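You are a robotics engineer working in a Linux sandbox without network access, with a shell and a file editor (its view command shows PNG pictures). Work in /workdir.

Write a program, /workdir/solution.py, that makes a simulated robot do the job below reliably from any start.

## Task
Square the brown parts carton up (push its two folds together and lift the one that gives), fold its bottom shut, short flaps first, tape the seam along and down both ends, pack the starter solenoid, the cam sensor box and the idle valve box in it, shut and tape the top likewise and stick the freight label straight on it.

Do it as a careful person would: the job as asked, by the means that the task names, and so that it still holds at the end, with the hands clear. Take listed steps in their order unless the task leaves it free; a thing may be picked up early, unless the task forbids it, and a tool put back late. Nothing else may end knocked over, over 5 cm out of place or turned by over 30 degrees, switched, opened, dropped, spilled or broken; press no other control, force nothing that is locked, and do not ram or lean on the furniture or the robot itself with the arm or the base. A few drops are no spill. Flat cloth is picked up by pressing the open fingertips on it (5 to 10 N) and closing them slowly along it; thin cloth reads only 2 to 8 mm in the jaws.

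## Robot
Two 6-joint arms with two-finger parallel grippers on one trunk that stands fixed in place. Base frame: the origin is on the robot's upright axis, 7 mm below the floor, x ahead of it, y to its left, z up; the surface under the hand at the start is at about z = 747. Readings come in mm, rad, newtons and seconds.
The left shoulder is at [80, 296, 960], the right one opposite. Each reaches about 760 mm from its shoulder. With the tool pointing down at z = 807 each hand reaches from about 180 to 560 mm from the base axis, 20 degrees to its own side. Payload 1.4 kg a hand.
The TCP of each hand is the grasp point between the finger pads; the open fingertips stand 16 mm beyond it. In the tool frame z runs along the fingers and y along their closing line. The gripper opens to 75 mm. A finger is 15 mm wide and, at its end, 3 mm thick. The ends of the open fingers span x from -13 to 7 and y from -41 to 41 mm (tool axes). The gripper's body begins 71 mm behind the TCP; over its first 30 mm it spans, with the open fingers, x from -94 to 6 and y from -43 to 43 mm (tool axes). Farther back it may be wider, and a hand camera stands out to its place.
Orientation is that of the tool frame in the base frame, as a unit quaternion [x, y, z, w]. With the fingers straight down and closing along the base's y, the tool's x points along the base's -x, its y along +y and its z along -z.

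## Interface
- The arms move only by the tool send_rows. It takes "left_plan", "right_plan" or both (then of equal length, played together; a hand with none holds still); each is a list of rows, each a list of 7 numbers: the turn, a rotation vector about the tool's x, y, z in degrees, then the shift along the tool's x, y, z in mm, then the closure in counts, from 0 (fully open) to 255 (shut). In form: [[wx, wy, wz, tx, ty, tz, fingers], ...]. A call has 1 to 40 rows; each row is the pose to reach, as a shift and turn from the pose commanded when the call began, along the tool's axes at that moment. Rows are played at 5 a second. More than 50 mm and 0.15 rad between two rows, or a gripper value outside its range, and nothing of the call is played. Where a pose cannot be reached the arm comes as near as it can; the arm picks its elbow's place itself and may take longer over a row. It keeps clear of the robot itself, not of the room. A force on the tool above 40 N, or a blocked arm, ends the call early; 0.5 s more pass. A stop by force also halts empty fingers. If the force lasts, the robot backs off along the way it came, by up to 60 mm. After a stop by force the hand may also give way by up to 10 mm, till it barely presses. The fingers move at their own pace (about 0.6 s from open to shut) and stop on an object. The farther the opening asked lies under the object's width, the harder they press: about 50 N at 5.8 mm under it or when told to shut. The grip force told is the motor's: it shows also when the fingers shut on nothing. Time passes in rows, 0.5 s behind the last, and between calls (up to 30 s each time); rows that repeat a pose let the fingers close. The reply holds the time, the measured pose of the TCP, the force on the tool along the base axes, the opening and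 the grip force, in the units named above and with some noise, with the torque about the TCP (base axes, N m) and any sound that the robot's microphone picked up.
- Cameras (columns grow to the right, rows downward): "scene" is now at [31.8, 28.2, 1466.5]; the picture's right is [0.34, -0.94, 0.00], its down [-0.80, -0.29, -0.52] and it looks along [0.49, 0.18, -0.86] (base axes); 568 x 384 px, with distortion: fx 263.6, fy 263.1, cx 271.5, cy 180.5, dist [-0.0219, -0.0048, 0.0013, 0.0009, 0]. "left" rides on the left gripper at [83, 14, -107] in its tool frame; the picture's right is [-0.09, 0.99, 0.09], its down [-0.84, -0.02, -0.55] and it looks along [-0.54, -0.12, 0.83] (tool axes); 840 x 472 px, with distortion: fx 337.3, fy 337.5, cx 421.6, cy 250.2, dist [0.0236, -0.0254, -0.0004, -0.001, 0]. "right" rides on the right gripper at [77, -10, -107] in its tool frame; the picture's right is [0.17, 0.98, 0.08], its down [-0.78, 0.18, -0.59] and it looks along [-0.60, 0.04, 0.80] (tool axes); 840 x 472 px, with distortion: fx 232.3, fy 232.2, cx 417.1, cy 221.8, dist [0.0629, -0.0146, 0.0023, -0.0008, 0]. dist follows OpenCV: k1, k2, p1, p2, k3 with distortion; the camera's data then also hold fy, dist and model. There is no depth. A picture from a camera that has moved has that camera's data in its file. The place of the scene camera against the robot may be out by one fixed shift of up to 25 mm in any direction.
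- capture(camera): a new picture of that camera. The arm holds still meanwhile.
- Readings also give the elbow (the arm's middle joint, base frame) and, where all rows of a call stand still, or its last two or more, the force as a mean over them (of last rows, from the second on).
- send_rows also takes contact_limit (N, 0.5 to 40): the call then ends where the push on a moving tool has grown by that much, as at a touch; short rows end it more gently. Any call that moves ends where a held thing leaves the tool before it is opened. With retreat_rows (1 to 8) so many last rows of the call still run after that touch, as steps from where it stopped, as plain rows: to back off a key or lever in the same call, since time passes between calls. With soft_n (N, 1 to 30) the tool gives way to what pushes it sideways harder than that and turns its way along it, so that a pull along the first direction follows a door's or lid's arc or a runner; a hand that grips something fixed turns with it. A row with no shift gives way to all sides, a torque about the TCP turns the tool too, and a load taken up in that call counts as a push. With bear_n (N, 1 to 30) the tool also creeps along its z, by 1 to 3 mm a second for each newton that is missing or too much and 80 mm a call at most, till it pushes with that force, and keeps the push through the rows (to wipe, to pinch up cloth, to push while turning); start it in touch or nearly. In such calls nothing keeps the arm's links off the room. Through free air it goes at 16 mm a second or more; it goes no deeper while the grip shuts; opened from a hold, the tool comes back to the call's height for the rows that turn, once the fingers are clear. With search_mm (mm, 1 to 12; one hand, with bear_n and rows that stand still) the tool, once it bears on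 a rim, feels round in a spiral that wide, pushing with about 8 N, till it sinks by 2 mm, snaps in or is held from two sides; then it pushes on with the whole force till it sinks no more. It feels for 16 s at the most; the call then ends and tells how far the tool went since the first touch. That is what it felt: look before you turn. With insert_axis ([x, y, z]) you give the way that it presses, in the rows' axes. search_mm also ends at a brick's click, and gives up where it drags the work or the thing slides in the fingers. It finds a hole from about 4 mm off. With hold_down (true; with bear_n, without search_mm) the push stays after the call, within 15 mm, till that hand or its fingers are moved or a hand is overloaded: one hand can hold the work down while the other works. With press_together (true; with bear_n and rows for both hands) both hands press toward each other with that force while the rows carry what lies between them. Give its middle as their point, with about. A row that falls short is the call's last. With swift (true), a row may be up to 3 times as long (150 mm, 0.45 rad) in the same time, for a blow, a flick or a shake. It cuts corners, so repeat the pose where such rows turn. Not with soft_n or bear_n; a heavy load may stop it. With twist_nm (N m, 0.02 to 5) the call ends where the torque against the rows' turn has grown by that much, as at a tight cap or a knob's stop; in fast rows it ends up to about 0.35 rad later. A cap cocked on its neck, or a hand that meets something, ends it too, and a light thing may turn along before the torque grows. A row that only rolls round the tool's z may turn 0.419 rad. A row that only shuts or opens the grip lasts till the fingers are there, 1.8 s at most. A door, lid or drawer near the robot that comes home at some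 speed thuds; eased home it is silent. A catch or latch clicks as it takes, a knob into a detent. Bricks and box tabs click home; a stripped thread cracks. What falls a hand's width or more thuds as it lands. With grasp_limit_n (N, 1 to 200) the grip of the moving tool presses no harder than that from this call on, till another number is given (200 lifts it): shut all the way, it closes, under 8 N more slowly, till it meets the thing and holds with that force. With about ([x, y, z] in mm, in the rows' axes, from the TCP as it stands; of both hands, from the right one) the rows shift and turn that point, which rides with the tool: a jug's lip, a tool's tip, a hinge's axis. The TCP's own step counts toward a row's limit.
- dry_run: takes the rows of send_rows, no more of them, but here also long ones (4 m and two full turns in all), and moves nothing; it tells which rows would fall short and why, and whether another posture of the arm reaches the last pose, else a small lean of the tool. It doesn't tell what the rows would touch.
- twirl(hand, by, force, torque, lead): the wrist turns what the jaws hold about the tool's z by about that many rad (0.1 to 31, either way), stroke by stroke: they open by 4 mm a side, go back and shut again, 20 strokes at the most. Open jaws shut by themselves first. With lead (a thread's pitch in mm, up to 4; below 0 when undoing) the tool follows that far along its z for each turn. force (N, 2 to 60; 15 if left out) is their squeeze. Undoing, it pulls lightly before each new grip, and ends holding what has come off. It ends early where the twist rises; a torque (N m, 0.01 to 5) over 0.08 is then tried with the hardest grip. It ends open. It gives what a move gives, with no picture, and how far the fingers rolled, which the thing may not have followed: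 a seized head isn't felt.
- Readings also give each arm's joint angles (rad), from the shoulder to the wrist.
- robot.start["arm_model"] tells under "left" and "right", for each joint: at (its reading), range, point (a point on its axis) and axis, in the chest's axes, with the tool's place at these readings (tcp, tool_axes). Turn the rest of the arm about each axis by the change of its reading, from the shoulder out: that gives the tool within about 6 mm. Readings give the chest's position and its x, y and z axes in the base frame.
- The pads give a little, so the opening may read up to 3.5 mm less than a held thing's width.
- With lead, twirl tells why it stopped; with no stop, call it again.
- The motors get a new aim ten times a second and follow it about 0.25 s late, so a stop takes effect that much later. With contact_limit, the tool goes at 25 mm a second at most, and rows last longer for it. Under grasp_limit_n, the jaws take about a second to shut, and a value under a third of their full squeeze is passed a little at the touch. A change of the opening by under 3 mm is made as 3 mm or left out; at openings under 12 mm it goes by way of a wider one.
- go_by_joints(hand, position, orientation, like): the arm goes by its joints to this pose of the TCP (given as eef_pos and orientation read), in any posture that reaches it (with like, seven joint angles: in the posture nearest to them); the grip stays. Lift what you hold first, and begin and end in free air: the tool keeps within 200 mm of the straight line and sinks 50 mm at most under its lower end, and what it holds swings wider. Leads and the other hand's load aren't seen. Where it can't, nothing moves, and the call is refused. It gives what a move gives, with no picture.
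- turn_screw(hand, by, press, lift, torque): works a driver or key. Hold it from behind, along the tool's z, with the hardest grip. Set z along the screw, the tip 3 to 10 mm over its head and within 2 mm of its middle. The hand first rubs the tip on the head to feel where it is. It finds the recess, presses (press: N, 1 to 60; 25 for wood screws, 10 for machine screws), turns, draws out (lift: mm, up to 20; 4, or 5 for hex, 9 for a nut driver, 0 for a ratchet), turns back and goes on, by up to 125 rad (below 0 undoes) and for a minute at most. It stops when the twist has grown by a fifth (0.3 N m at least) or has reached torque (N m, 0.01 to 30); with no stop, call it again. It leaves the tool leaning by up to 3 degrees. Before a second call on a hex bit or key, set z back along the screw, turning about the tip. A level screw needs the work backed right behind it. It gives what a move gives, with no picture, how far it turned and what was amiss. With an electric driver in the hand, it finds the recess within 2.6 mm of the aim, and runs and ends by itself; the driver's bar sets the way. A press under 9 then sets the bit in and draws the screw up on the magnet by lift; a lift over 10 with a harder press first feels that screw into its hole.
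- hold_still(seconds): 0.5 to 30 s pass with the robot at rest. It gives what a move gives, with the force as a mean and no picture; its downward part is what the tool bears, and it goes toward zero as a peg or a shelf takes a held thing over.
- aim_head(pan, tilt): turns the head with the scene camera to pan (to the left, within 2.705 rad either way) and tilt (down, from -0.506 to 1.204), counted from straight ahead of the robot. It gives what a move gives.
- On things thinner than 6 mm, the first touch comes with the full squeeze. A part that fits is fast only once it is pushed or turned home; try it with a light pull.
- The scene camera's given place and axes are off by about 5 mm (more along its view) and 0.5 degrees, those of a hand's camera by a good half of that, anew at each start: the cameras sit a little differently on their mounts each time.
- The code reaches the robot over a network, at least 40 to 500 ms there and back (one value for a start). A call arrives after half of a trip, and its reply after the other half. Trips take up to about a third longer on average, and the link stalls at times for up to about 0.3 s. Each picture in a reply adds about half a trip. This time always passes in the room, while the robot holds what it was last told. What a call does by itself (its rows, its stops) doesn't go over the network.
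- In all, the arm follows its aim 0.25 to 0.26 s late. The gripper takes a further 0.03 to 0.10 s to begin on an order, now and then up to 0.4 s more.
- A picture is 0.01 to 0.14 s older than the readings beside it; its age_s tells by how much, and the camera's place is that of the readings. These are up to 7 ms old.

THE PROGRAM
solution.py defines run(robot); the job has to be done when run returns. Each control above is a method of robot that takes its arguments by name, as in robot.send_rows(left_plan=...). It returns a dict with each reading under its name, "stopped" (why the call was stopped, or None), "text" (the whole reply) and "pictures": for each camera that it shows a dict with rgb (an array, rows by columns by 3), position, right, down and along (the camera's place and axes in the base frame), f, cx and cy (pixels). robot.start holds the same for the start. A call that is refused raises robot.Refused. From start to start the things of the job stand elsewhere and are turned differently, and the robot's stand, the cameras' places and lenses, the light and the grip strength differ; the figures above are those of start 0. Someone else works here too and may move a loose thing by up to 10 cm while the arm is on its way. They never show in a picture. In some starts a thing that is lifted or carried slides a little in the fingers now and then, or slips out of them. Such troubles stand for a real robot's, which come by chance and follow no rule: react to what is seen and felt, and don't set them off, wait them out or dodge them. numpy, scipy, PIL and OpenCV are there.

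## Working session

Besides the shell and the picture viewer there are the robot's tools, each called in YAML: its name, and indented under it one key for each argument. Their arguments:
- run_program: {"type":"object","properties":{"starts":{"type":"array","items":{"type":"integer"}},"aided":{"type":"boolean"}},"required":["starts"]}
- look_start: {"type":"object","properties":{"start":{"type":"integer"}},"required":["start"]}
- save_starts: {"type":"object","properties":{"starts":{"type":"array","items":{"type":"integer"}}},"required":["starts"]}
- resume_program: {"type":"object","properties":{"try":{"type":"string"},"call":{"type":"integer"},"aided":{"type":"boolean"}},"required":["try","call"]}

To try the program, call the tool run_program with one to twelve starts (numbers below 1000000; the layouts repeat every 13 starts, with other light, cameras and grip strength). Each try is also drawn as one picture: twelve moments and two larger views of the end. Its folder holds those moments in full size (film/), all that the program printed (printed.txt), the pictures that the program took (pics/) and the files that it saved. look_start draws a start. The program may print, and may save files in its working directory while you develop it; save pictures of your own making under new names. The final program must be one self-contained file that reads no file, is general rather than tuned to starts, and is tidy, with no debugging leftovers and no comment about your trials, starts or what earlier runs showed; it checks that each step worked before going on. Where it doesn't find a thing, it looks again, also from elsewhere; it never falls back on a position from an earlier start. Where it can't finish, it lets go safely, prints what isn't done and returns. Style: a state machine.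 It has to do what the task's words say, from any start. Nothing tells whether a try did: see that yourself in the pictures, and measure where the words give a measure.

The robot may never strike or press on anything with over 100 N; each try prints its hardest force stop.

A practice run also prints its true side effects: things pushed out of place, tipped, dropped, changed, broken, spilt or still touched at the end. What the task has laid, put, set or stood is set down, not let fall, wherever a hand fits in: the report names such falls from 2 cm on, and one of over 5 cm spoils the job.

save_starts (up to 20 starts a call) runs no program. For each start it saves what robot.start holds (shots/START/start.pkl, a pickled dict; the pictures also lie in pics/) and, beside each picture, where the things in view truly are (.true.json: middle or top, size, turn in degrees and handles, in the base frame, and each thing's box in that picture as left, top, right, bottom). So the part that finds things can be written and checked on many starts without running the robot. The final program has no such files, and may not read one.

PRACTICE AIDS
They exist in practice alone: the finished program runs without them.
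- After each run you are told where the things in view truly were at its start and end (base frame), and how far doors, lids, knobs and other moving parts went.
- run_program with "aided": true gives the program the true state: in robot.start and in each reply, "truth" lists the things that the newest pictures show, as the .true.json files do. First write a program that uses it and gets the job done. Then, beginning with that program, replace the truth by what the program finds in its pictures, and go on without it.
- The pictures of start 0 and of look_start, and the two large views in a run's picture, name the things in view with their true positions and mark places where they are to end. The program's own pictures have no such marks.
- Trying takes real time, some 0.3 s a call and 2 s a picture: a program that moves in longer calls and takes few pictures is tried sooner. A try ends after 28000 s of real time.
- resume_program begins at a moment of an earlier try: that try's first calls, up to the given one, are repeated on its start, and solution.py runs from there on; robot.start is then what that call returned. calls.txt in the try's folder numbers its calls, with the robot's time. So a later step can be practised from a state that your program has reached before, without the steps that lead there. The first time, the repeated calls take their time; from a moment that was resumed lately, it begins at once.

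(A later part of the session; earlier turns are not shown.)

```bash
cd /workdir && for d in runs/099_* runs/103_* runs/105_* runs/108_*; do s=${d##*start}; echo -n "$((s%13)):$(grep -A1 -m1 ' square_up' $d/log.txt | tail -1 | sed 's/.*seen [0-9] \(\[[^]]*\]\) d \(\[[^]]*\]\).*/\1d\2/')$(grep -B9 -m1 ' square_up' $d/log.txt | grep -c ' drag') "; done; echo; sed -n '/== .* square 0/,/stand/p' runs/108_start114/log.txt | cut -c1-130
```

```text
0:[449 -49 -103]d[4 15 3]1 1:[449 -116 -106]d[12 32 -1]1 2:[409 -97 -103]d[13 30 5]1 3:[473 -65 -100]d[9 28 3]1 4:[450 -137 -115]d[16 31 -1]1 5:!! 71 the carton's folds have not given @ square_up<square<step<run1 6:[481 -115 -111]d[15 27 0]1 7:[466 -158 -111]d[20 38 1]1 8:[432 -129 -113]d[13 33 0]1 9:[415 -116 -99]d[8 19 3]1 10:[447 16 -108]d[9 28 0]1 11:[441 -116 -108]d[12 31 -1]1 12:[468 -111 -116]d[16 28 1]1 0:[461 -31 -104]d[10 33 1]1 1:[515 -166 -120]d[22 30 0]1 2:[414 -114 -105]d[12 10 4]1 3:[471 -63 -101]d[9 27 2]1 4:[453 -146 -112]d[14 24 2]1 5:!! 71 the carton's folds have not given @ square_up<square<step<run1 6:[481 -108 -111]d[14 33 1]1 7:[458 -175 -109]d[8 20 1]1 8:[442 -126 -113]d[19 38 0]1 9:[416 -145 -106]d[13 37 5]1 10:[437 -1 -108]d[5 28 -1]2 11:[449 -113 -108]d[16 38 -1]1 12:0 0:[435 -38 -104]d[9 21 2]1 1:[447 -111 -106]d[11 31 -2]1 2:[411 -110 -105]d[10 14 5]1 3:[471 -82 -101]d[9 16 3]1 4:[431 -142 -113]d[18 29 1]1 5:[432 -104 -98]d[11 31 3]1 10:[448 11 -108]d[10 23 -1]1 11:[441 -111 -107]d[12 36 0]1 6:[482 -123 -110]d[13 20 1]1 7:[479 -178 -118]d[17 23 1]1 8:[413 -148 -112]d[7 15 1]1 9:[423 -159 -112]d[12 23 -1]1 10:[447 18 -110]d[12 31 -2]1 11:[444 -116 -107]d[12 32 1]1 12:[466 -134 -116]d[17 27 2]1 0:[455 -27 -104]d[9 33 2]1 1:[445 -118 -106]d[8 23 -2]1 2:[458 -138 -122]d[15 19 4]1 3:[465 -67 -100]d[7 28 3]1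 4:[455 -145 -112]d[16 28 2]1 
== 56 square 0 110 s cpu 14
56  place settle [408 -93 -108] 19
56 drag [408 -93 -108]
64  seen 0 [409 -92 -108] d [1 1 0] 2 [0 0 0 0] [96] |  |[448 -9 745] y-108 t0
64 square_up
77  seen 0 [447 18 -110] d [12 31 -2] 89 [0 0 0 0] [28 25 21 23 97 99] | W=88  |[463 26 745] y-110 t0
== 77 stand 0 171 s cpu 19
```

```bash
cd /workdir && wc -l src/*.py && cat src/fold.py
```

```text
    99 src/calib.py
   482 src/find.py
   353 src/fold.py
   311 src/job.py
    87 src/label.py
   146 src/lib0.py
   116 src/model.py
   154 src/pack.py
   166 src/plan.py
   222 src/rig.py
   183 src/see.py
   367 src/tape.py
    81 src/top.py
    73 src/turn.py
    53 src/vis0.py
  2893 total
BOTTOM, TOP = 1, -1
SHORT_SIDES, LONG_SIDES = (0, 2), (1, 3)
# The angle between the walls, the push on the folds and how far the right fingers reach down past theirs.
PARTING = ((2, 4, 9), (6, 6, 10), (6, 22, 10), (10, 26, 10.5), (15, 26, 11), (22, 14, 12), (30, 9, 13.5), (45, 6, 16))
SQUARING = ((60, 5, 19), (75, 3, 27), (90, 3, 26), (100, 4, 24), (110, 4, 22))


def front_of(carton):
    """The x, y and yaw of the wall on which the carton lies."""
    return vec(*wall(carton.K, 3, carton.square)[:2, 3], heading(carton.K[:3, 0]))


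def opened(rig, front, square):
    return Carton(lying(rig.table, *front, square), square)


def fold_push(rig, front, hand, angle, force=0.0, depth=20.0):
    """The axes of a hand's fingertips, and their push: the left stops one fold, the right lifts the one that gives."""
    F = pose([*front[:2], rig.table], rot(UP, front[2])) @ pose(-LENGTH / 2 * X)
    u, v = F[:3, 0], F[:3, 1]
    stop, fold = apply(F, [-3, 0, 3]), apply(F, [LENGTH + WIDTH * cosd(angle) + 1, 0, WIDTH * sind(angle) + 3])
    across, depth = unit(fold - stop), min(depth, fold[2] - rig.table + 0.7)
    if hand == "left":
        return pose(stop, frame(rot(v, -np.clip(angle - 70, 33, 42)) @ -UP, -u)), 0.85 * force * (across @ u) * u - 4 * UP, stop
    R = frame(rot(v, -np.clip(0.35 * (angle - 30), 0, 25)) @ -UP, -u)
    return tip_at(fold, R, (0, 3 + 0.2 * depth, -depth)), -force * across, fold


def squaring_hold(rig, front, hand):
    """The tool's pose in its fingertips' axes, leaning along the fold as the arm needs it, and the room that leaves."""
    choices = [(aside, lean, roll) for aside in (0, -20, 20) for lean in range(-42, 43, 7) for roll in (0, 180)]
    tools = np.array([tip_at(aside * X, rot(Y, lean) @ rot(UP, roll), TIP) for aside, lean, roll in choices])
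    frames = np.array([fold_push(rig, front, hand, angle)[0] for angle in (2, 2, 2, 60, 100, 140, 110)])
    frames[[0, 1, -1], :3, 3] += np.outer([70, 0, 25], UP) - np.outer([9, 9, 30], SIDE[hand] * rot(UP, front[2]) @ X)
    ways = frames[None] @ tools[:, None]
    above = (moved(ways[:, 2], behind_tips()) @ vec(0, 0, 1, -1)).min(1) - frames[2, 2, 3]
    spare = np.minimum(leeway(rig, hand, ways, ("carton", "bench", "arm"), 0), np.minimum(4 * above, 22))
    best = np.argmax(spare - [0.15 * abs(aside) + 0.12 * abs(lean) for aside, lean, _ in choices])
    return tools[best], spare[best]


def squaring_rooms(rig, carton):
    """A function that yields the rooms for squaring up the flat carton somewhere else and standing it on end from there."""
    G, room = flap_pinches(Carton(np.eye(4), 86), BOTTOM)
    goals, start, clear = standing_places(rig), carton.K, min(footing(rig, carton.boxes()), 8)
    ends = {h: np.minimum(3 * room, np.max([pinch_room(rig, h, K, G) for K in goals], 0)) for h in HANDS}

    def rooms(there):
        front = front_of(there)
        yield min(footing(rig, opened(rig, front, angle).boxes()) for angle in (2, 120, 140)) + 5
        yield footing(rig, carton.boxes(blend(start, there.K, 0.5))) - clear + 14
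        yield min(on_bench(rig, *apply(there.K, reach * X)[:2]) - least for reach, least in ((-195, 20), (0, 55), (195, -30)))
        for hand in HANDS:
            yield squaring_hold(rig, front, hand)[1]
        yield max(np.minimum(end[end > 8], pinch_room(rig, h, lying(rig.table, *front, 86), G[end > 8])).max(initial=-50)
                  for h, end in ends.items()) - 4

    return rooms


def square_up(rig, carton, vigour):
    """Pushes the carton's two folds together, and on past square so that it stays open."""
    front, start = front_of(carton), np.clip(carton.square - 15, 2, 45)
    u, holds = rot(UP, front[2]) @ X, {h: squaring_hold(rig, front, h)[0] for h in HANDS}

    def keys(hand, stages):
        return [pushing(T @ holds[hand], *push) for T, *push in (fold_push(rig, front, hand, *stage) for stage in stages)]

    first = {h: pose(-9 * SIDE[h] * u) @ keys(h, [(start, 0)])[0][0] for h in HANDS}
    front[:2] -= 9 * u[:2]
    travel(rig, "left", pose(70 * UP) @ first["left"], SHUT, rest=0)
    reach_for_carton(rig, "right", pose(70 * UP) @ first["right"], SHUT)
    rig.move(rest=0, **{h: pose(14 * UP) @ T for h, T in first.items()})
    rig.move(speed=35, left=[first["left"], pushing(first["left"], -3 * UP)], right=first["right"])
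    parting = [(angle, vigour * force, depth) for angle, force, depth in PARTING if angle >= start]
    rig.move(speed=80, **{h: keys(h, parting) for h in HANDS})
    if np.linalg.norm(apply(rig.tool("left"), TIP) - apply(rig.tool("right"), TIP)) > LENGTH + WIDTH - 12:
        rig.move(speed=80, **{h: keys(h, [(22, 4, 12), (6, 0, 10)]) for h in HANDS})
        raise Failed("the carton's folds have not given")
    rig.move(speed=80, **{h: keys(h, SQUARING) for h in HANDS})
    carton.become(rig, opened(rig, front, SQUARING[-1][0]))
    rig.move(rest=0, left=pose(25 * (UP - u)) @ rig.aim("left"))
    park(rig, "left")
    rig.move(speed=65, rest=15, right=keys("right", ((125, 4), (140, 4))))
    rig.move(speed=80, right=keys("right", [(angle, 0) for angle in range(140, 60, -15)]))
    carton.become(rig, opened(rig, front, 86))


def drag_plan(rig, carton, goal):
    """The room, and each hand's way, for sliding the carton by its upper face, the fingertips clear of a tape."""
    top = corners(carton.boxes())[:, 2].max() - 3
    ends = [pose([*K[:2, 3], top], rot(UP, heading(K[:3, 0]))) for K in (carton.K, goal)]
    level = np.array([pose(lift * UP) @ blend(*ends, s) for s, lift in ((0, 35), (0, 0), (0.5, 0), (1, 0), (1, 35))])
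    width = 126 if abs(carton.K[2, 2]) > 0.5 else 60
    spots = patch(0, 0, 0, 320, 160, 80) if carton.square < 45 else patch(0, 0, 0, 190, width, 95)
    R = attitudes(-UP, 45, 15, 30)
    tools = tip_at(spots[:, None], R, TIP).reshape(-1, 4, 4)
    ways, firsts, spots = level[None] @ tools[:, None], len(R) * np.arange(len(spots)), np.repeat(spots, len(R), 0)
    upright = np.minimum(4 * (moved(tools, behind_tips()) @ vec(0, 0, 1, -1)).min(1) + 6, -55 * tools[:, 2, 2] - 30)
    spare = {hand: np.minimum(leeway(rig, hand, ways, ("carton", "arm", "bench"), 0), upright) for hand in HANDS}
    a, b = ((np.argsort(-spare[hand].reshape(-1, len(R)), 1)[:, :5] + firsts[:, None]).ravel() for hand in HANDS)
    right = swept(rig, "right", ways[b, 1:4], 0)
    gap = np.array([ball_gap(left, right).min(1) for left in swept(rig, "left", ways[a, 1:4], 0)])
    span = np.linalg.norm(spots[a, None] - spots[b], axis=2) - 0.3 * np.linalg.norm(spots[a, None] + spots[b], axis=2)
    room = np.minimum(np.minimum(spare["left"][a, None], spare["right"][b]), np.minimum(gap - 20, span / 8 - 6))
    i, j = np.unravel_index(room.argmax(), room.shape)
    return room.max(), {"left": ways[a[i]], "right": ways[b[j]]}


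def drag(rig, carton, goal, down=5.0):
    """Slides the carton over the bench, as far toward the goal as the hands reach."""
    for share in (1, 0.6, 0.3):
        K = blend(carton.K, goal, share)
        room, ways = drag_plan(rig, carton, K)
        if room > 3:
            break
    else:
        raise Failed("the carton's top is out of reach")
    keys = {}
    for hand, (_, *way, _) in ways.items():
        run = apply(way[-1], TIP) - apply(way[0], TIP)
        force = 0.36 * down * run / max(np.linalg.norm(run), 8) - down * UP
        keys[hand] = [way[0], pushing(way[0], -down * UP)] + [pushing(T, force, apply(T, TIP)) for T in way]
    travel(rig, "left", ways["left"][0], SHUT, rest=0)
    reach_for_carton(rig, "right", ways["right"][0], SHUT)
    rig.move(speed=80, rest=2, **keys)
    rig.move(speed=80, **{hand: list(way[-2:]) for hand, way in ways.items()})
    carton.become(rig, carton.at(K))


def flap_pinches(carton, end, sides=range(4)):
    """Tool poses, in the carton's axes, that pinch a flap by its free edge, and the room that each leaves."""
    G = np.array([hinge(np.eye(4), side, end, carton.square) @ turn(Y, -carton.flaps(end)[side])
                  @ pose([0, s * ((WIDTH, LENGTH)[side % 2] / 2 - 34), FLAP - 14], rot(X, lean) @ frame(-UP, face * X))
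                  for side in sides for s in np.linspace(-1, 1, 7) for lean in range(-60, 61, 10) for face in (1, -1)])
    room = box_gap(moved(np.stack([G, G @ BACK], 1), hand_balls(40)), carton.boxes(np.eye(4))).min(1)
    return G[room > 3], room[room > 3]


def pinch_room(rig, hand, K, G):
    return leeway(rig, hand, np.stack([K @ G @ BACK, K @ G, pose(45 * UP) @ K @ G], 1), ("carton", "arm"), 40)


def pinch(rig, hand, T):
    reach_for_carton(rig, hand, T @ BACK, closure(40))
    rig.move(speed=80, **{hand: T})
    if np.linalg.norm((rig.tool(hand) - T)[:3, 3]) > 13:
        rig.arms[hand].shun(T)
        raise Failed(f"something is in the {hand} hand's way")
    rig.grip(**{hand: SHUT})
    if not 1.2 < rig.opening(hand) < 9:
        raise Failed("the fingers missed a flap")


def unpinch(rig, hand, width):
    if rig.arms[hand].load.any():
        rig.move(**{hand: rig.aim(hand)})
    rig.grip(**{hand: closure(width)})
    rig.move(**{hand: rig.aim(hand) @ BACK})


def standing_places(rig):
    """Poses of the carton standing bottom up, clear of the things."""
    def at(x, y, yaw):
        return pose([x, y, rig.table + HEIGHT / 2 + FLAP], rot(UP, yaw))

    def rooms(place):
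        return footing(rig, carton_boxes(at(*place))) - 15, on_bench(rig, *place[:2]) - 110

    return [at(*roomiest(places_round(vec(440, -110, yaw), (0, 15, 30), (0, -20, -40), 0), rooms, 15)[0])
            for yaw in (90, 105, 120, 135)]


def carry_plan(rig, carton, goals):
    """The room, the hand, the handiest of the goals and the pinch on an unfolded bottom flap that gets the carton there."""
    G, room = flap_pinches(carton, BOTTOM, np.flatnonzero(carton.bottom < 15))
    plans = []
    for hand in HANDS:
        first = np.minimum(pinch_room(rig, hand, carton.K, G), 3 * room)
        for goal in goals:
            both = np.minimum(first, pinch_room(rig, hand, goal, G))
            plans.append((both.max(), hand, goal, G[np.argmax(both)]))
    return max(plans, key=lambda plan: plan[0])


def carry(rig, carton, *goals):
    """Lifts the carton by a flap and sets it down at one of the goals."""
    room, hand, goal, G = carry_plan(rig, carton, goals)
    if room <= 0:
        raise Failed("no flap of the carton is within reach")
    arm, up = rig.arms[hand], pose((25 if carton.K[2, 2] > 0.5 else 45) * UP)
    pinch(rig, hand, carton.K @ G)
    arm.take(outline_balls(carton.boxes(inv(G)), 5.0), seat=carton.K @ G)
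    rig.move(**{hand: up @ carton.K @ G})
    travel(rig, hand, up @ goal @ G, skip=("carton",))
    rig.move(speed=60, rest=2, **{hand: goal @ G})
    arm.take()
    carton.become(rig, carton.at(goal))
    unpinch(rig, hand, 40)


def without_flap(carton, end, side):
    angles = [None if s == side else a for s, a in enumerate(carton.flaps(end))]
    return carton_boxes(carton.K, *((angles, carton.top) if end == BOTTOM else (carton.bottom, angles)))


def rest_angle(fold):
    """The angle to which a flap springs back."""
    return 0.6 * fold - 6


def crease_ways(carton, end, side, angles):
    """Tool poses that pinch a flap, twist the carton square and fold the flap through those angles; their room."""
    half = (WIDTH / 2 - 44, LENGTH / 2 - 19)[side % 2]
    places = np.array([pose([0, s, FLAP - 12], rot(X, lean) @ frame(-UP, face * X)) for face in (1, -1)
                       for s in np.linspace(-half, half, 7) for lean in range(-90, 91, 10)])
    start = carton.flaps(end)[side]
    stages = [(carton.square, start)] + [(89, max(angle, start)) for angle in angles]
    ways = np.array([hinge(carton.K, side, end, w) @ turn(Y, -a) for w, a in stages])[None] @ places[:, None]
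    own = box_gap(moved(ways[:, 1:], hand_balls(14)), without_flap(carton, end, side)).min(1)
    return ways, np.minimum(own, box_gap(moved(ways[:, 0], hand_balls(40)), carton.boxes()))


def bend_plan(rig, carton, end, side):
    """The room, the hand, the angle and the way for breaking a flap's crease."""
    best = (-np.inf,)
    for fold in ((54, 46), (78, 70, 62))[side % 2]:
        ways, own = crease_ways(carton, end, side, np.linspace(0, fold, 4))
        for hand in HANDS:
            spare = np.minimum(leeway(rig, hand, ways, ("carton", "arm"), 14), 3 * own)
            spare = np.minimum(spare, 100 * rig.margin(hand, ways[:, [0, 3]] @ BACK).min(1) + 8)
            best = max(best, (spare.max(), hand, fold, ways[np.argmax(spare)]), key=lambda b: b[0])
        if best[0] > 12:
            break
    return best


def steady(rig, carton, end, sides, hand, other_balls, spread=0.0):
    """Holds the carton down by one of these unfolded flaps and draws that outward by `spread`, clear of the other
    arm's balls. False if there is no room."""
    G, room = flap_pinches(carton, end, sides)
    room = np.minimum(pinch_room(rig, hand, carton.K, G), np.minimum(3 * room, 25))
    G, room = carton.K @ G[room > 0], room[room > 0]
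    room = np.minimum(room, [ball_gap(balls, other_balls.reshape(-1, 4)) - 20 for balls in swept(rig, hand, G, 40)])
    if room.max(initial=0) < 3:
        return False
    T = G[np.argmax(room - 0.03 * np.linalg.norm((G - carton.K)[:, :2, 3], axis=1))]
    outward = T[:3, 1] * np.sign(T[:3, 1] @ (T - carton.K)[:3, 3])
    pinch(rig, hand, T)
    rig.move(speed=80, rest=0, **{hand: pushing(pose(spread * outward) @ T, -6 * UP)})
    return True


def bend(rig, carton, end, side, neighbour=None):
    """Pinches a flap, twists the carton square by it, and breaks its crease. A neighbour is held out of its way."""
    room, hand, fold, way = bend_plan(rig, carton, end, side)
    if room <= 0:
        raise Failed("a flap is out of reach")
    helped = neighbour and steady(rig, carton, end, [neighbour], OTHER[hand], swept(rig, hand, way, 40), 9)
    pinch(rig, hand, way[0])
    press = (2.8, 5.0)[side % 2]
    rig.move(speed=90, rest=2, **{hand: [pushing(T, -share * press * UP, carton.K[:3, 3])
                                         for T, share in zip(way[1:], (0.35, 0.75, 0.95, 1))]})
    jammed = apart(rig.tool(hand), way[-1]) > 45 or rig.opening(hand) > 15
    rig.move(speed=120, **{hand: list(way[:1:-1]) if jammed else [way[3], blend(way[2], way[3], 0.6)]})
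    carton.square = max(carton.square, 88.0)
    carton.become(rig, carton.folded(end, side, (9, 18)[side % 2] if jammed else rest_angle(fold)))
    unpinch(rig, hand, 20)
    if helped:
        unpinch(rig, OTHER[hand], 40)
    if jammed:
        raise Failed("something keeps a flap from folding")


def tuck(rig, carton, side, spread_first, reach=48.0):
    """Pushes a bent short bottom flap down with one open finger; the jaws then over-fold it, so that it stays.
    The other hand steadies the carton, and leaves the long flap that a skew puts in the way free, or spreads it."""
    H, start = hinge(carton.K, side, BOTTOM, carton.square), carton.bottom[side]
    angles = np.r_[start - 22, np.linspace(start, 135, 7)]
    tips = np.array([apply(turn(Y, -a), [3, 0, reach]) for a in angles])
    tips = np.vstack([tips[-3] + 70 * UP, tips[0] + 45 * UP, tips])
    R = np.array([rot(X, lean) @ frame(-UP, face * X) for lean in range(-30, 31, 6) for face in (1, -1)])
    tools = np.concatenate([tip_at(s * Y + 39 * X, R, TIP) for s in range(-50, 51, 10)])
    ways = H @ pose(tips)[None] @ tools[:, None]
    own = box_gap(moved(ways, hand_balls(75)), without_flap(carton, BOTTOM, side)).min(1)
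    hand, way = handiest(rig, ways, 75, 3 * own, "a short flap is out of reach", [[8 * SIDE[h] * H[1, 0]] for h in HANDS])
    away, way = way[0], way[1:]
    holds = [([s for s in (2 - side, 3 - side) if carton.bottom[s] < 15], 0), ([side + 1], 9)]
    steadied = any(steady(rig, carton, BOTTOM, sides, OTHER[hand], swept(rig, hand, way[::2], 75), spread)
                   for sides, spread in (holds[::-1] if spread_first else holds))
    reach_for_carton(rig, hand, way[0], OPEN)
    rig.move(speed=70, rest=2, **{hand: [pushing(T, -np.interp(a - start, (0, 30), (0, 5)) * UP, apply(H, tip))
                                         for T, a, tip in zip(way[1:], angles, tips[2:])]})
    folded = np.linalg.norm((rig.tool(hand) - way[-1])[:3, 3]) < 20
    if folded:
        for width in (55, 38, 24):
            depth = math.sqrt(reach ** 2 - min(width - 7, 34) ** 2)
            T = pose(H[:3, :3] @ (vec(3 - width / 2, 0, -depth) - tips[-1] - 39 * X)) @ way[-1]
            with suppress(Slipped):
                rig.move(speed=60, rest=2, grips={hand: closure(width)}, **{hand: pushing(T, -3 * UP)})
        folded = (rig.tool(hand) - T)[2, 3] > -2.5
        rig.grip(rows=2, **{hand: closure(62)})
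    rig.move(speed=70, grips={hand: OPEN}, **{hand: [way[-1], way[-3], away]})
    if folded:
        carton.become(rig, carton.folded(BOTTOM, side, rest_angle(157)))
    park(rig, hand)
    if steadied:
        unpinch(rig, OTHER[hand], 40)
    if not folded:
        raise Failed("a short flap has not gone in")


def ridge_tools(yaws, point=RIDGE, pitch=47):
    """Tool poses that lay the sloped edge of the shut fingers about level along these headings, a point of it at the origin."""
    return np.array([tip_at(np.zeros(3), rot(UP, yaw) @ rot(X, lean) @ rot(Y, pitch) @ frame(-UP, Y), point)
                     for yaw in yaws for lean in range(-30, 31, 10)])


def press_shut(rig, carton, end, side):
    """Lays the fingers' edge on the edge of a bent long flap and presses it shut, which leaves it half shut."""
    H, start = hinge(carton.K, side, end), carton.flaps(end)[side]
    angles = np.linspace(start, 90, 5)
    edges = np.array([apply(turn(Y, -a), [2, 0, FLAP]) for a in angles])
    edges = np.vstack([edges[0] + 30 * UP, edges, edges[1] + 45 * UP])
    tools = np.concatenate([pose(along * Y) @ ridge_tools([yaw], vec(-5, 0, 16) - vec(16, 0, 17) / cosd(yaw), 34)
                            for along in range(-60, 61, 20) for yaw in range(-48, 49, 12)])
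    hand, (above, *way, away) = handiest(rig, H @ pose(edges)[None] @ tools[:, None], 0.0, 22, "a long flap is out of reach",
                                         -0.05 * np.abs(tools[:, 1, 3]) - 12 * np.abs(tools[:, 1, 2]))
    reach_for_carton(rig, hand, above, SHUT)
    rig.move(speed=70, rest=2, **{hand: [pushing(T, -press * UP, apply(H, edge)) for T, edge, press in zip(way, edges[1:], (1, 4, 6.5, 8, 9))]})
    shut = (rig.tool(hand) - way[-1])[2, 3] < 22
    rig.move(speed=90, **{hand: [way[-1], way[2], away]})
    if not shut:
        raise Failed("a long flap does not shut")
    carton.become(rig, carton.folded(end, side, rest_angle(89)))


def push_down(rig, carton, end, side, fold=114, reach=56, press=4):
    """Pushes a bent short flap down on to the parts with the shut fingertips."""
    H, start = hinge(carton.K, side, end), carton.flaps(end)[side]
    angles, direction = np.r_[start - 24, np.linspace(start, fold, 6)], unit(-UP - 0.3 * H[:3, 0])
    tips = pose([apply(H @ turn(Y, -a), [2, 0, reach]) for a in angles])
    ways = tips[None] @ tip_at(np.zeros(3), attitudes(direction, 40, 10, 20), TIP)[:, None]
    own = np.min([box_gap(moved(ways[:, k], behind_tips()), carton.folded(end, side, max(a, start)).boxes())
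                  for k, a in enumerate(angles)], 0)
    ways = np.concatenate([pose(40 * UP) @ ways[:, :1], ways, pose(60 * UP) @ ways[:, 2:3]], 1)
    hand, (above, *way, away) = handiest(rig, ways, 0.0, np.minimum(3 * own + 6, 25), "a flap is out of reach",
                                         5 * ways[:, 0, :3, 2] @ direction)
    reach_for_carton(rig, hand, above, SHUT)
    rig.move(speed=70, rest=2, **{hand: [pushing(T, -np.interp(a - start, (0, 30), (0, press)) * UP)
                                         for T, a in zip(way, angles)]})
    rig.move(speed=90, **{hand: [way[-1], way[-3], away]})
    carton.become(rig, carton.folded(end, side, rest_angle(fold)))
```

```bash
cd /workdir && cat src/job.py && cat mk && cat dev/wrap.py
```

```text
class Job:
    """The state machine. A state does one step, checks it, and is entered again after a trouble."""
    STEPS = {"calibrate": "finding the arms' and the cameras' errors",
             "find_things": "finding the things",
             "make_room": "making room round the carton",
             "square": "squaring the carton up",
             "stand": "standing the carton bottom up",
             "fold_bottom_short": "folding the short bottom flaps",
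             "fold_bottom_long": "folding the long bottom flaps",
             "tape_bottom": "taping the bottom",
             "turn_over": "turning the carton over",
             "pack": "packing the parts",
             "fold_top_short": "folding the short top flaps",
             "fold_top_long": "folding the long top flaps",
             "tape_top": "taping the top",
             "stick_label": "sticking the label on",
             "put_gun_back": "putting the tape gun back"}
    TRIES = 6

    def __init__(self, robot):
        self.rig, self.troubles = Rig(robot), (Failed, robot.Refused)
        self.state, self.tries = "calibrate", 0
        self.gun, self.feeder, self.parts, self.packed = Gun(), Feeder(), new_parts(), []
        self.carton = self.before = self.gun_home = self.taped = None
        self.bottom_brightness, self.labelled = -np.inf, False

    def look(self, *others):
        return relook(self.rig, self.carton, *others)

    def work(self, action, *args):
        """Does something to the carton, and makes sure by a look that it has taken."""
        self.before = self.carton.at(self.carton.K)
        action(self.rig, self.carton, *args)
        if self.look(self.before):
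            raise Failed("the carton looks as it did before")

    def settle(self, move, rooms, poses, enough=12):
        """Moves the carton, in as many goes as it takes, to one of the poses at which rooms(carton) are wide."""
        for go in range(6):
            room = min(rooms(self.carton))
            if room > enough:
                return
            goal, best = roomiest(poses, lambda K: rooms(self.carton.at(K)), 16)
            if room > max(min(best - 2, enough) - 2 * go, 0):
                return
            move(self.rig, self.carton, goal)
            self.look()
        raise Failed("the carton does not come to where the hands can work on it")

    def poses_round(self, middle, *offsets):
        return [self.carton.placed(*place) for place in places_round(vec(*middle), *offsets)]

    def calibrate(self):
        self.rig.swing(**PARK)
        self.rig.robot.aim_head(pan=-0.1, tilt=1.05)
        calibrate(self.rig)
        self.rig.room = fixtures(self.rig.table)
        return "find_things"

    def find_things(self):
        rig = self.rig
        sight = survey(rig)
        seek(rig, Leaflet(), *sight)
        if not seek(rig, self.gun, *sight):
            find(rig, self.gun)
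        self.carton, self.gun_home = find_flat_carton(rig, *sight), self.gun.P
        for thing in (self.feeder, *self.parts[::-1]):
            if not seek(rig, thing, *sight):
                find(rig, thing)
        return "make_room"

    def make_room(self):
        rig, gun = self.rig, self.gun
        right_gun(rig, gun)
        stand = gun_stand(rig, gun)
        for _ in range(5):
            if apart(gun.P, stand) > 30:
                move_gun(rig, gun, stand)
        park(rig)
        for part in self.parts:
            if box_gap(moved(part.P, part.balls()), self.carton.boxes()) < 30:
                restage(rig, part, part.grasp(0, 0))
        self.look()
        return "square"

    def look_at_walls(self):
        self.look(*[opened(self.rig, front_of(self.carton), angle) for angle in (2, 25, 45, 65, 86)])

    def square(self):
        rig, carton = self.rig, self.carton
        if self.tries:
            self.look_at_walls()
        if carton.square < 10:
            shifts = places_round(np.zeros(3), range(-100, 101, 20), range(-140, 101, 20), range(-40, 41, 8))
            self.settle(drag, squaring_rooms(rig, carton), [carton.shifted(*shift) for shift in shifts])
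        if carton.square < 70:
            square_up(rig, carton, 1 + 0.06 * (self.tries % 3))
            self.look_at_walls()
        if carton.square < 70:
            raise Failed("the carton has not stayed open")
        return "stand"

    def stand(self):
        rig, carton = self.rig, self.carton
        if carton.K[2, 2] < 0.5:
            goals, clear = standing_places(rig), min(footing(rig, carton.boxes()) - 5, 0)
            self.settle(drag, lambda there: (footing(rig, there.boxes()) - clear, carry_plan(rig, there, goals)[0]),
                        [carton.K @ pose(along * UP) for along in (-40, 40, -70, 70, -100)], 0)
            self.work(carry, *goals)
        return "fold_bottom_short"

    def bend_short(self, end, side):
        """After a trouble, one long flap or the other is held out of the short one's way."""
        if self.carton.flaps(end)[side] < 15:
            self.work(bend, end, side, LONG_SIDES[self.tries % 2] if self.tries else None)

    def fold_bottom_short(self):
        for side in SHORT_SIDES:
            goals = standing_places(self.rig)
            if min(apart(self.carton.K, goal) for goal in goals) > 90:
                self.work(carry, *goals)
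            self.bend_short(BOTTOM, side)
            if self.carton.bottom[side] < 70:
                self.work(tuck, side, self.tries % 2)
        return "fold_bottom_long"

    def ready_for_tape(self, end, move, enough=12):
        poses = self.poses_round((480, -105, 144), range(-60, 61, 20), range(-60, 61, 20), range(-8, 9, 4))
        self.settle(move, lambda there: taping_rooms(self.rig, there, end), poses, enough)

    def fold_long(self, end, move):
        for side in sorted(LONG_SIDES, key=lambda side: -self.carton.flaps(end)[side]):
            if self.carton.flaps(end).min() < 15:
                self.ready_for_tape(end, move)
            if self.carton.flaps(end)[side] < 15:
                self.work(bend, end, side)
            press_shut(self.rig, self.carton, end, side)
            self.look()

    def fold_bottom_long(self):
        self.fold_long(BOTTOM, carry)
        return "tape_bottom"

    def tape(self, end):
        rig, gun, carton = self.rig, self.gun, self.carton
        ready_gun(rig, gun)
        if self.taped != end:
            self.ready_for_tape(end, tow if carton.flaps(end).min() < 60 else drag, 3)
            self.before = carton.at(carton.K)
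            G = tape(rig, carton, gun, end)
            self.taped = end
            travel(rig, "right", pose(50 * UP) @ gun.P @ G)
            lay_gun(rig, gun, gun.P, G)
        self.look()
        if carton.flaps(end).min() < 60 or seam_gapes(rig, carton):
            carton.flaps(end)[1::2], self.taped = rest_angle(89), None
            raise Failed("the tape does not hold the flaps shut")

    def tape_bottom(self):
        self.tape(BOTTOM)
        return "turn_over"

    def stands_open(self):
        """The carton's outline is the same both ways up, but its inside is much darker than its taped bottom."""
        rig, carton = self.rig, self.carton
        if abs(carton.K[2, 2]) < 0.5:
            return False
        brightness = upper_brightness(rig, carton)
        self.bottom_brightness = max(self.bottom_brightness, brightness)
        if (brightness < self.bottom_brightness - 0.5) != (carton.K[2, 2] < 0):
            carton.become(rig, carton.at(carton.K @ pose(-FLAP * UP) @ turn(Y, 180)))
        return carton.K[2, 2] < 0

    def turn_over(self):
        rig, carton = self.rig, self.carton
        if self.stands_open():
            return "pack"
        if carton.K[2, 2] > 0.5:
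            poses = self.poses_round((395, -75, -5), range(-40, 21, 20), range(-80, 41, 20), (-10, 0, 10))
            self.settle(drag, lambda there: rolling_rooms(rig, there, self.parts), poses)
        Ks, ways, room = roll_choices(rig, carton)
        if room <= 0:
            raise Failed("the hands have no room to turn the carton over")
        self.before = carton.at(Ks[len(Ks) // 2 * (carton.K[2, 2] > 0.5)])
        roll_over(rig, carton, Ks, ways)
        self.look(self.before)
        if not self.stands_open():
            raise Failed("the carton has slipped from the fingers")
        return "pack"

    def pack(self):
        rig = self.rig
        if len(self.packed) == len(self.parts):
            return "fold_top_short"
        part = self.parts[len(self.packed)]
        if part.lost:
            find(rig, part)
        poses = self.poses_round((395, -75, -5), range(-40, 21, 20), range(-60, 41, 20), (-10, 0, 10))
        self.settle(tow, lambda there: packing_rooms(rig, there, self.parts[len(self.packed):]), poses, 5 + 3 * self.tries)

        def plan(takes):
            return way_in(rig, self.carton, part, self.packed, takes)

        G, way, room = plan(lambda G: pick_room(rig, part, part.P, G)[0])
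        if pick_room(rig, part, part.P, G[None])[0][0] < 12 or room < 4:
            wanted, _, best = plan(lambda G: np.full(len(G), 99))
            if pick_room(rig, part, part.P, wanted[None])[0][0] < 12:
                restage(rig, part, wanted)
                G, way, room = plan(lambda G: pick_room(rig, part, part.P, G)[0])
        if room < -6:
            raise Failed(f"the {part.name} has no way into the carton")
        put_in(rig, self.carton, part, G, way)
        self.packed.append(part)
        self.look()
        return "pack"

    def fold_top_short(self):
        rig, carton = self.rig, self.carton
        if carton.top[1::2].max() < 15:
            poses = self.poses_round((445, -105, -75), range(-40, 41, 20), range(-60, 41, 20), (-10, 0, 5))
            self.settle(tow, lambda there: latching_rooms(rig, there), poses)
            for side in SHORT_SIDES:
                self.bend_short(TOP, side)
                if carton.top[side] < 45:
                    self.work(push_down, TOP, side)
            self.work(latch)
        return "fold_top_long"

    def fold_top_long(self):
        self.fold_long(TOP, tow)
        return "tape_top"

    def tape_top(self):
        self.tape(TOP)
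        return "stick_label"

    def stick_label(self):
        rig, carton = self.rig, self.carton
        if not self.labelled:
            if self.tries:
                find(rig, self.feeder)
                self.ready_for_tape(TOP, drag, 3)
            lay_label(rig, carton, self.feeder)
            self.labelled = True
        self.look()
        rub_label(rig, seen_label(rig, carton))
        self.look()
        if abs(seen_label(rig, carton)[:3, 0] @ carton.K[:3, 1]) > sind(9):
            raise Failed("the label is not straight")
        return "put_gun_back"

    def put_gun_back(self):
        rig, gun = self.rig, self.gun
        right_gun(rig, gun)
        for _ in range(5):
            if apart(gun.P, self.gun_home) > 30:
                move_gun(rig, gun, self.gun_home)
        park(rig)
        find(rig, gun)
        if np.linalg.norm((gun.P - self.gun_home)[:3, 3]) > 30 or apart(gun.P, self.gun_home) > 90:
            raise Failed("the tape gun does not lie as it did")
        return "done"

    def withdraw(self):
        """Sets down what the hands hold, lets go, and parks the arms."""
        rig = self.rig
        rig.grip(rows=6, **{hand: arm.grip for hand, arm in rig.arms.items()})
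        for hand, arm in rig.arms.items():
            if arm.seat is not None and rig.opening(hand) > 1.2:
                seat = arm.seat
                if apart(rig.tool(hand), seat) > 70:
                    travel(rig, hand, pose(45 * UP) @ seat, skip=("carton",) * (arm.weight == 0))
                rig.move(speed=60, rest=2, **{hand: seat})
            arm.take()
            if np.abs(rig.joints(hand) - PARK[hand]).max() > 0.1:
                rig.grip(options={"grasp_limit_n": 200}, **{hand: closure(rig.opening(hand) + 20)})
                back_off(rig, hand)
            for thing in rig.things.values():
                if thing.name not in rig.room and hand == thing.hand:
                    thing.lay(rig, thing.P)
                    thing.lost = True
            park(rig, hand)

    def step(self):
        """Runs the present state once. False when it has failed too often."""
        try:
            if self.tries and self.carton is not None:
                self.withdraw()
                self.look(*[self.before] * (self.before is not None))
            self.state, self.tries, self.before = getattr(self, self.state)(), 0, None
        except self.troubles as trouble:
            print(f"Trouble in {self.STEPS[self.state]}: {trouble}.")
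            self.tries += 1
        return self.tries < self.TRIES

    def run(self):
        while self.state != "done":
            if not self.step():
                return self.give_up()
        print("The carton is packed, taped and labelled.")

    def give_up(self):
        try:
            self.withdraw()
        except self.troubles as trouble:
            print(f"The hands could not be drawn clear: {trouble}.")
        print("Not done: " + ", ".join(list(self.STEPS.values())[list(self.STEPS).index(self.state):]) + ".")


def run(robot):
    Job(robot).run()
#!/usr/bin/env python3
"""mk [final] [ck.pkl] [X=val ...] [extra.py]"""
import sys,base64
M='lib0 vis0 rig calib model plan see find fold tape turn pack top label job'.split()
s='\n\n'.join(open(f'/workdir/src/{m}.py').read().strip('\n')+'\n' for m in M)
if 'final' not in sys.argv:
    s+='\n\n'+open('/workdir/dev/wrap.py').read()
    for a in sys.argv[1:]:
        if a.endswith('.pkl'): s+='CK=%r\n'%base64.b64encode(open(a,'rb').read()).decode()
        elif a.endswith('.py'): s+=open(a).read()
        else: k,v=a.split('='); s+=f'{k}={v if v.isdigit() else repr(v)}\n'
open('/workdir/solution.py','w').write(s); compile(s,'solution.py','exec')
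import pickle, base64, io, sys, time, traceback, zlib
np.set_printoptions(precision=1,suppress=True,linewidth=170)
def log(*a,f='log.txt'):
    with open(f,'a') as o: print(*a,file=o)
    if f=='log.txt': log(*a,f='moves.txt')
def I(a): return '['+' '.join(str(int(round(x))) for x in a)+']'
class Spy:
    def __init__(s,robot,n=0):
        s.r=robot; s.n=n; s.start=robot.start; s.Refused=robot.Refused; s.truth={}; s.fresh=set(); s.eat(robot.start)
    def eat(s,r):
        s.fresh=set()
        for t in r.get('truth') or []:
            k=t['name'].replace('brown parts carton ','').replace('brown parts ',''); s.truth[k]=t; s.fresh.add(k)
    def __getattr__(s,name):
        def f(**k):
            r=getattr(s.r,name)(**k); s.n+=1; s.eat(r)

            ex=[l for l in r['text'].split('\n') if not l.startswith(('left_','right_','chest','head pan','clock','taken','stops so far','stopped in','heard: rip','heard: snap')) and 'joints allow' not in l]
            if ex: log('NOTE',s.n,ex)
            return r
        return f
def angles(sp):
    ab=lambda k:''.join(w[0] for w in k.split()[:2])
    c=sp.truth.get('carton') if 'carton' in sp.fresh else None
    w=[(180-sp.truth[k]['now'] if k[0]=='b' else sp.truth[k]['now']) for k in sorted(sp.fresh) if k.endswith('wall')]
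    return (f"W={w[-1]:.0f} " if w else '')+' '.join(f"{ab(k)}={sp.truth[k]['now']:.0f}" for k in sorted(sp.fresh,key=lambda k:k.split()[::-1]) if k.endswith('flap') and abs(sp.truth[k]['now'])>1.5)+(f" |{I(c['centre'])} y{c['yaw']:.0f} t{c['tilt']}" if c else '')
Job.taped=None; Job.labelled=False; Gun.rest=(0,0); Gun.crown=vec(30,2,26); Job.bottom_brightness=-np.inf; Thing.lost=False; Arm.adrift=False; Arm.shunned=()
class Pk(pickle.Pickler):
    def persistent_id(s,o):
        if isinstance(o,Spy): return 'SPY'
        if isinstance(o,type) and issubclass(o,Exception): return 'Failed'
        if isinstance(o,type) and globals().get(o.__name__) is o: return o.__name__
        if isinstance(o,np.ndarray) and o.size>100000: return 'NONE'
class Uk(pickle.Unpickler):
    def persistent_load(s,k): return globals().get(k)
def dumps(o):
    b=io.BytesIO(); Pk(b).dump(o); return zlib.compress(b.getvalue())
def loads(b): return Uk(io.BytesIO(zlib.decompress(b))).load()
def checkpoint(job,tag='ck'): open(f'{tag}_{SPY.n:03d}.pkl','wb').write(dumps(dict(job=job,n=SPY.n,truth=SPY.truth)))
def around(owner,name):
    def deco(w):
        f=globals()[name] if owner is None else getattr(owner,name)
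        g=lambda *a,**k:w(f,*a,**k)
        if owner is None: globals()[name]=g
        else: setattr(owner,name,g)
    return deco
def caller(n=2):
    return '<'.join([f.name for f in traceback.extract_stack()[::-1] if f.name not in ('<lambda>','_','caller','play','move','swing','grip','go','look','survey','work')][:n])
def P3(P): return I([*P[:2,3],heading(P[:3,0])])
@around(Rig,'play')
def _(f,rig,paths,*a,**k):
    try: return f(rig,paths,*a,**k)
    finally: log(' ',SPY.n,caller(),*[f"{h[0]}{I(rig.tool(h)[:3,3])} d{I((rig.tool(h)-rig.aim(h))[:3,3])} r{I(np.degrees(rotvec(rig.tool(h)[:3,:3]@rig.aim(h)[:3,:3].T)))} F{I(rig.reading[h+'_ft_force'])} o{rig.opening(h):.1f}" for h in paths],*rig.heard,f='moves.txt')
@around(Rig,'look')
def _(f,rig,camera='scene'):
    v=f(rig,camera); rig.last_view=(camera,v.T); checkpoint(JOB,'v'); return v
SHARES=[]
@around(None,'fit_outline')
def _(f,*a,**k):
    r=f(*a,**k); SHARES.append(r[1]); return r
@around(Job,'look')
def _(f,job,*others):
    c=job.carton; K=c.K; del SHARES[:]; r='X'
    try: r=f(job,*others); return r
    finally:
        log(SPY.n,' seen',r,P3(c.K),'d',I([*(c.K-K)[:2,3],wrap(heading(c.K[:3,0])-heading(K[:3,0]))]),round(c.square),I(c.bottom if c.K[2,2]>-.5 else c.top),I(100*np.array(SHARES[-1-len(others):])),'|',angles(SPY)); checkpoint(job)
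@around(Job,'step')
def _(f,job):
    log('==',SPY.n,job.state,job.tries,round(job.rig.reading['clock']),'s cpu',round(time.process_time())); checkpoint(job); return f(job)
def tinfo(t):
    x=SPY.truth.get({'gun':'red tape gun','feeder':'freight label'}.get(t.name,t.name)); return f"T{I([*x['centre'],x['yaw'],x['tilt']])}" if x else ''
@around(Thing,'locate')
def _(f,t,*a):
    r=f(t,*a); log(SPY.n,' locate',t.name,r and P3(t.P),round(t.scale,2),round(float(t.plainness),2),tinfo(t)); return r
@around(Gun,'locate')
def _(f,t,*a):
    r=f(t,*a)
    if t.rest[1]: log(SPY.n,' fallen',r,t.rest,P3(t.P),tinfo(t))
    return r
@around(Thing,'confirm')
def _(f,t,*a):
    P=t.P; del SHARES[:]
    try: return f(t,*a)
    finally: log(SPY.n,' confirm',t.name,P3(P),P3(t.P),round(t.scale,2),round(max(SHARES,default=0),2),tinfo(t))
@around(None,'grasp_seen')
def _(f,rig,t,G):
    r=f(rig,t,G); log(SPY.n,' grasp',r[:3,3]-G[:3,3],np.degrees(rotvec(r[:3,:3]@G[:3,:3].T)),SHARES[-1:] and round(SHARES[-1],2)); return r
@around(None,'roomiest')
def _(f,*a):
    r=f(*a)
    if 'standing' not in caller(3): log(SPY.n,' place',caller(1),P3(r[0]) if r[0].ndim==2 else I(r[0]),round(r[1]))
    return r
@around(Stroke,'go')
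def _(f,s,*keys):
    r=f(s,*keys); log('    roller',I(keys[-1]),I(s.roller()),f='moves.txt'); return r
def _trace(name):
    @around(None,name)
    def _(f,*a,**k):
        log(SPY.n,name,*[P3(x) if isinstance(x,np.ndarray) and x.shape==(4,4) else x for x in a[2:4] if isinstance(x,int) or isinstance(x,np.ndarray) and x.shape==(4,4)]); return f(*a,**k)
for _n in 'steady press_shut drag square_up carry bend tuck push_down move_gun tape roll_over restage put_in tow latch lay_label rub_label seek_all_over roll_gun draw_out'.split(): _trace(_n)
@around(Failed,'__init__')
def _(f,e,*a): f(e,*a); log('!!',SPY.n,a[0][:110],'@',caller(4))
def run(robot):
    global SPY,JOB
    if 'CK' in globals():
        d=loads(base64.b64decode(CK)); SPY=Spy(robot,d['n']); SPY.truth={**d['truth'],**SPY.truth}; JOB=d['job']; JOB.rig.robot=SPY; JOB.troubles=(Failed,robot.Refused); JOB.tries=0
    else: SPY=Spy(robot); JOB=Job(SPY)
    try:
        if 'main' in globals(): return main(JOB)
        if 'CK' in globals() and JOB.carton is not None: JOB.look()
        if 'UNTIL' in globals():
            JOB.TRIES=globals().get('TRIES',2)
            while JOB.state not in (UNTIL,'done') and JOB.step(): pass
        else: JOB.run()
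    except Exception as e: log('CRASH',' < '.join(f'{f.name}:{f.line[:70]}' for f in traceback.extract_tb(e.__traceback__)[:0:-1] if f.name not in ('_','<lambda>')),repr(e))
    log('END',SPY.n,JOB.state,round(JOB.rig.reading['clock']),'s cpu',round(time.process_time())); checkpoint(JOB)
@around(None,'route')
def _(f,rig,hand,goal,skip,width):
    try: return f(rig,hand,goal,skip,width)
    except Failed:
        q=np.array([rig.joints(hand),goal]); names=[*rig.room,'arm']
        log('   route',*q,{n:I(g) for n in names for g in [clearance(rig,hand,q,[m for m in names if m!=n],width)[:,0]] if g.min()<25}); checkpoint(JOB,'route'); raise
```

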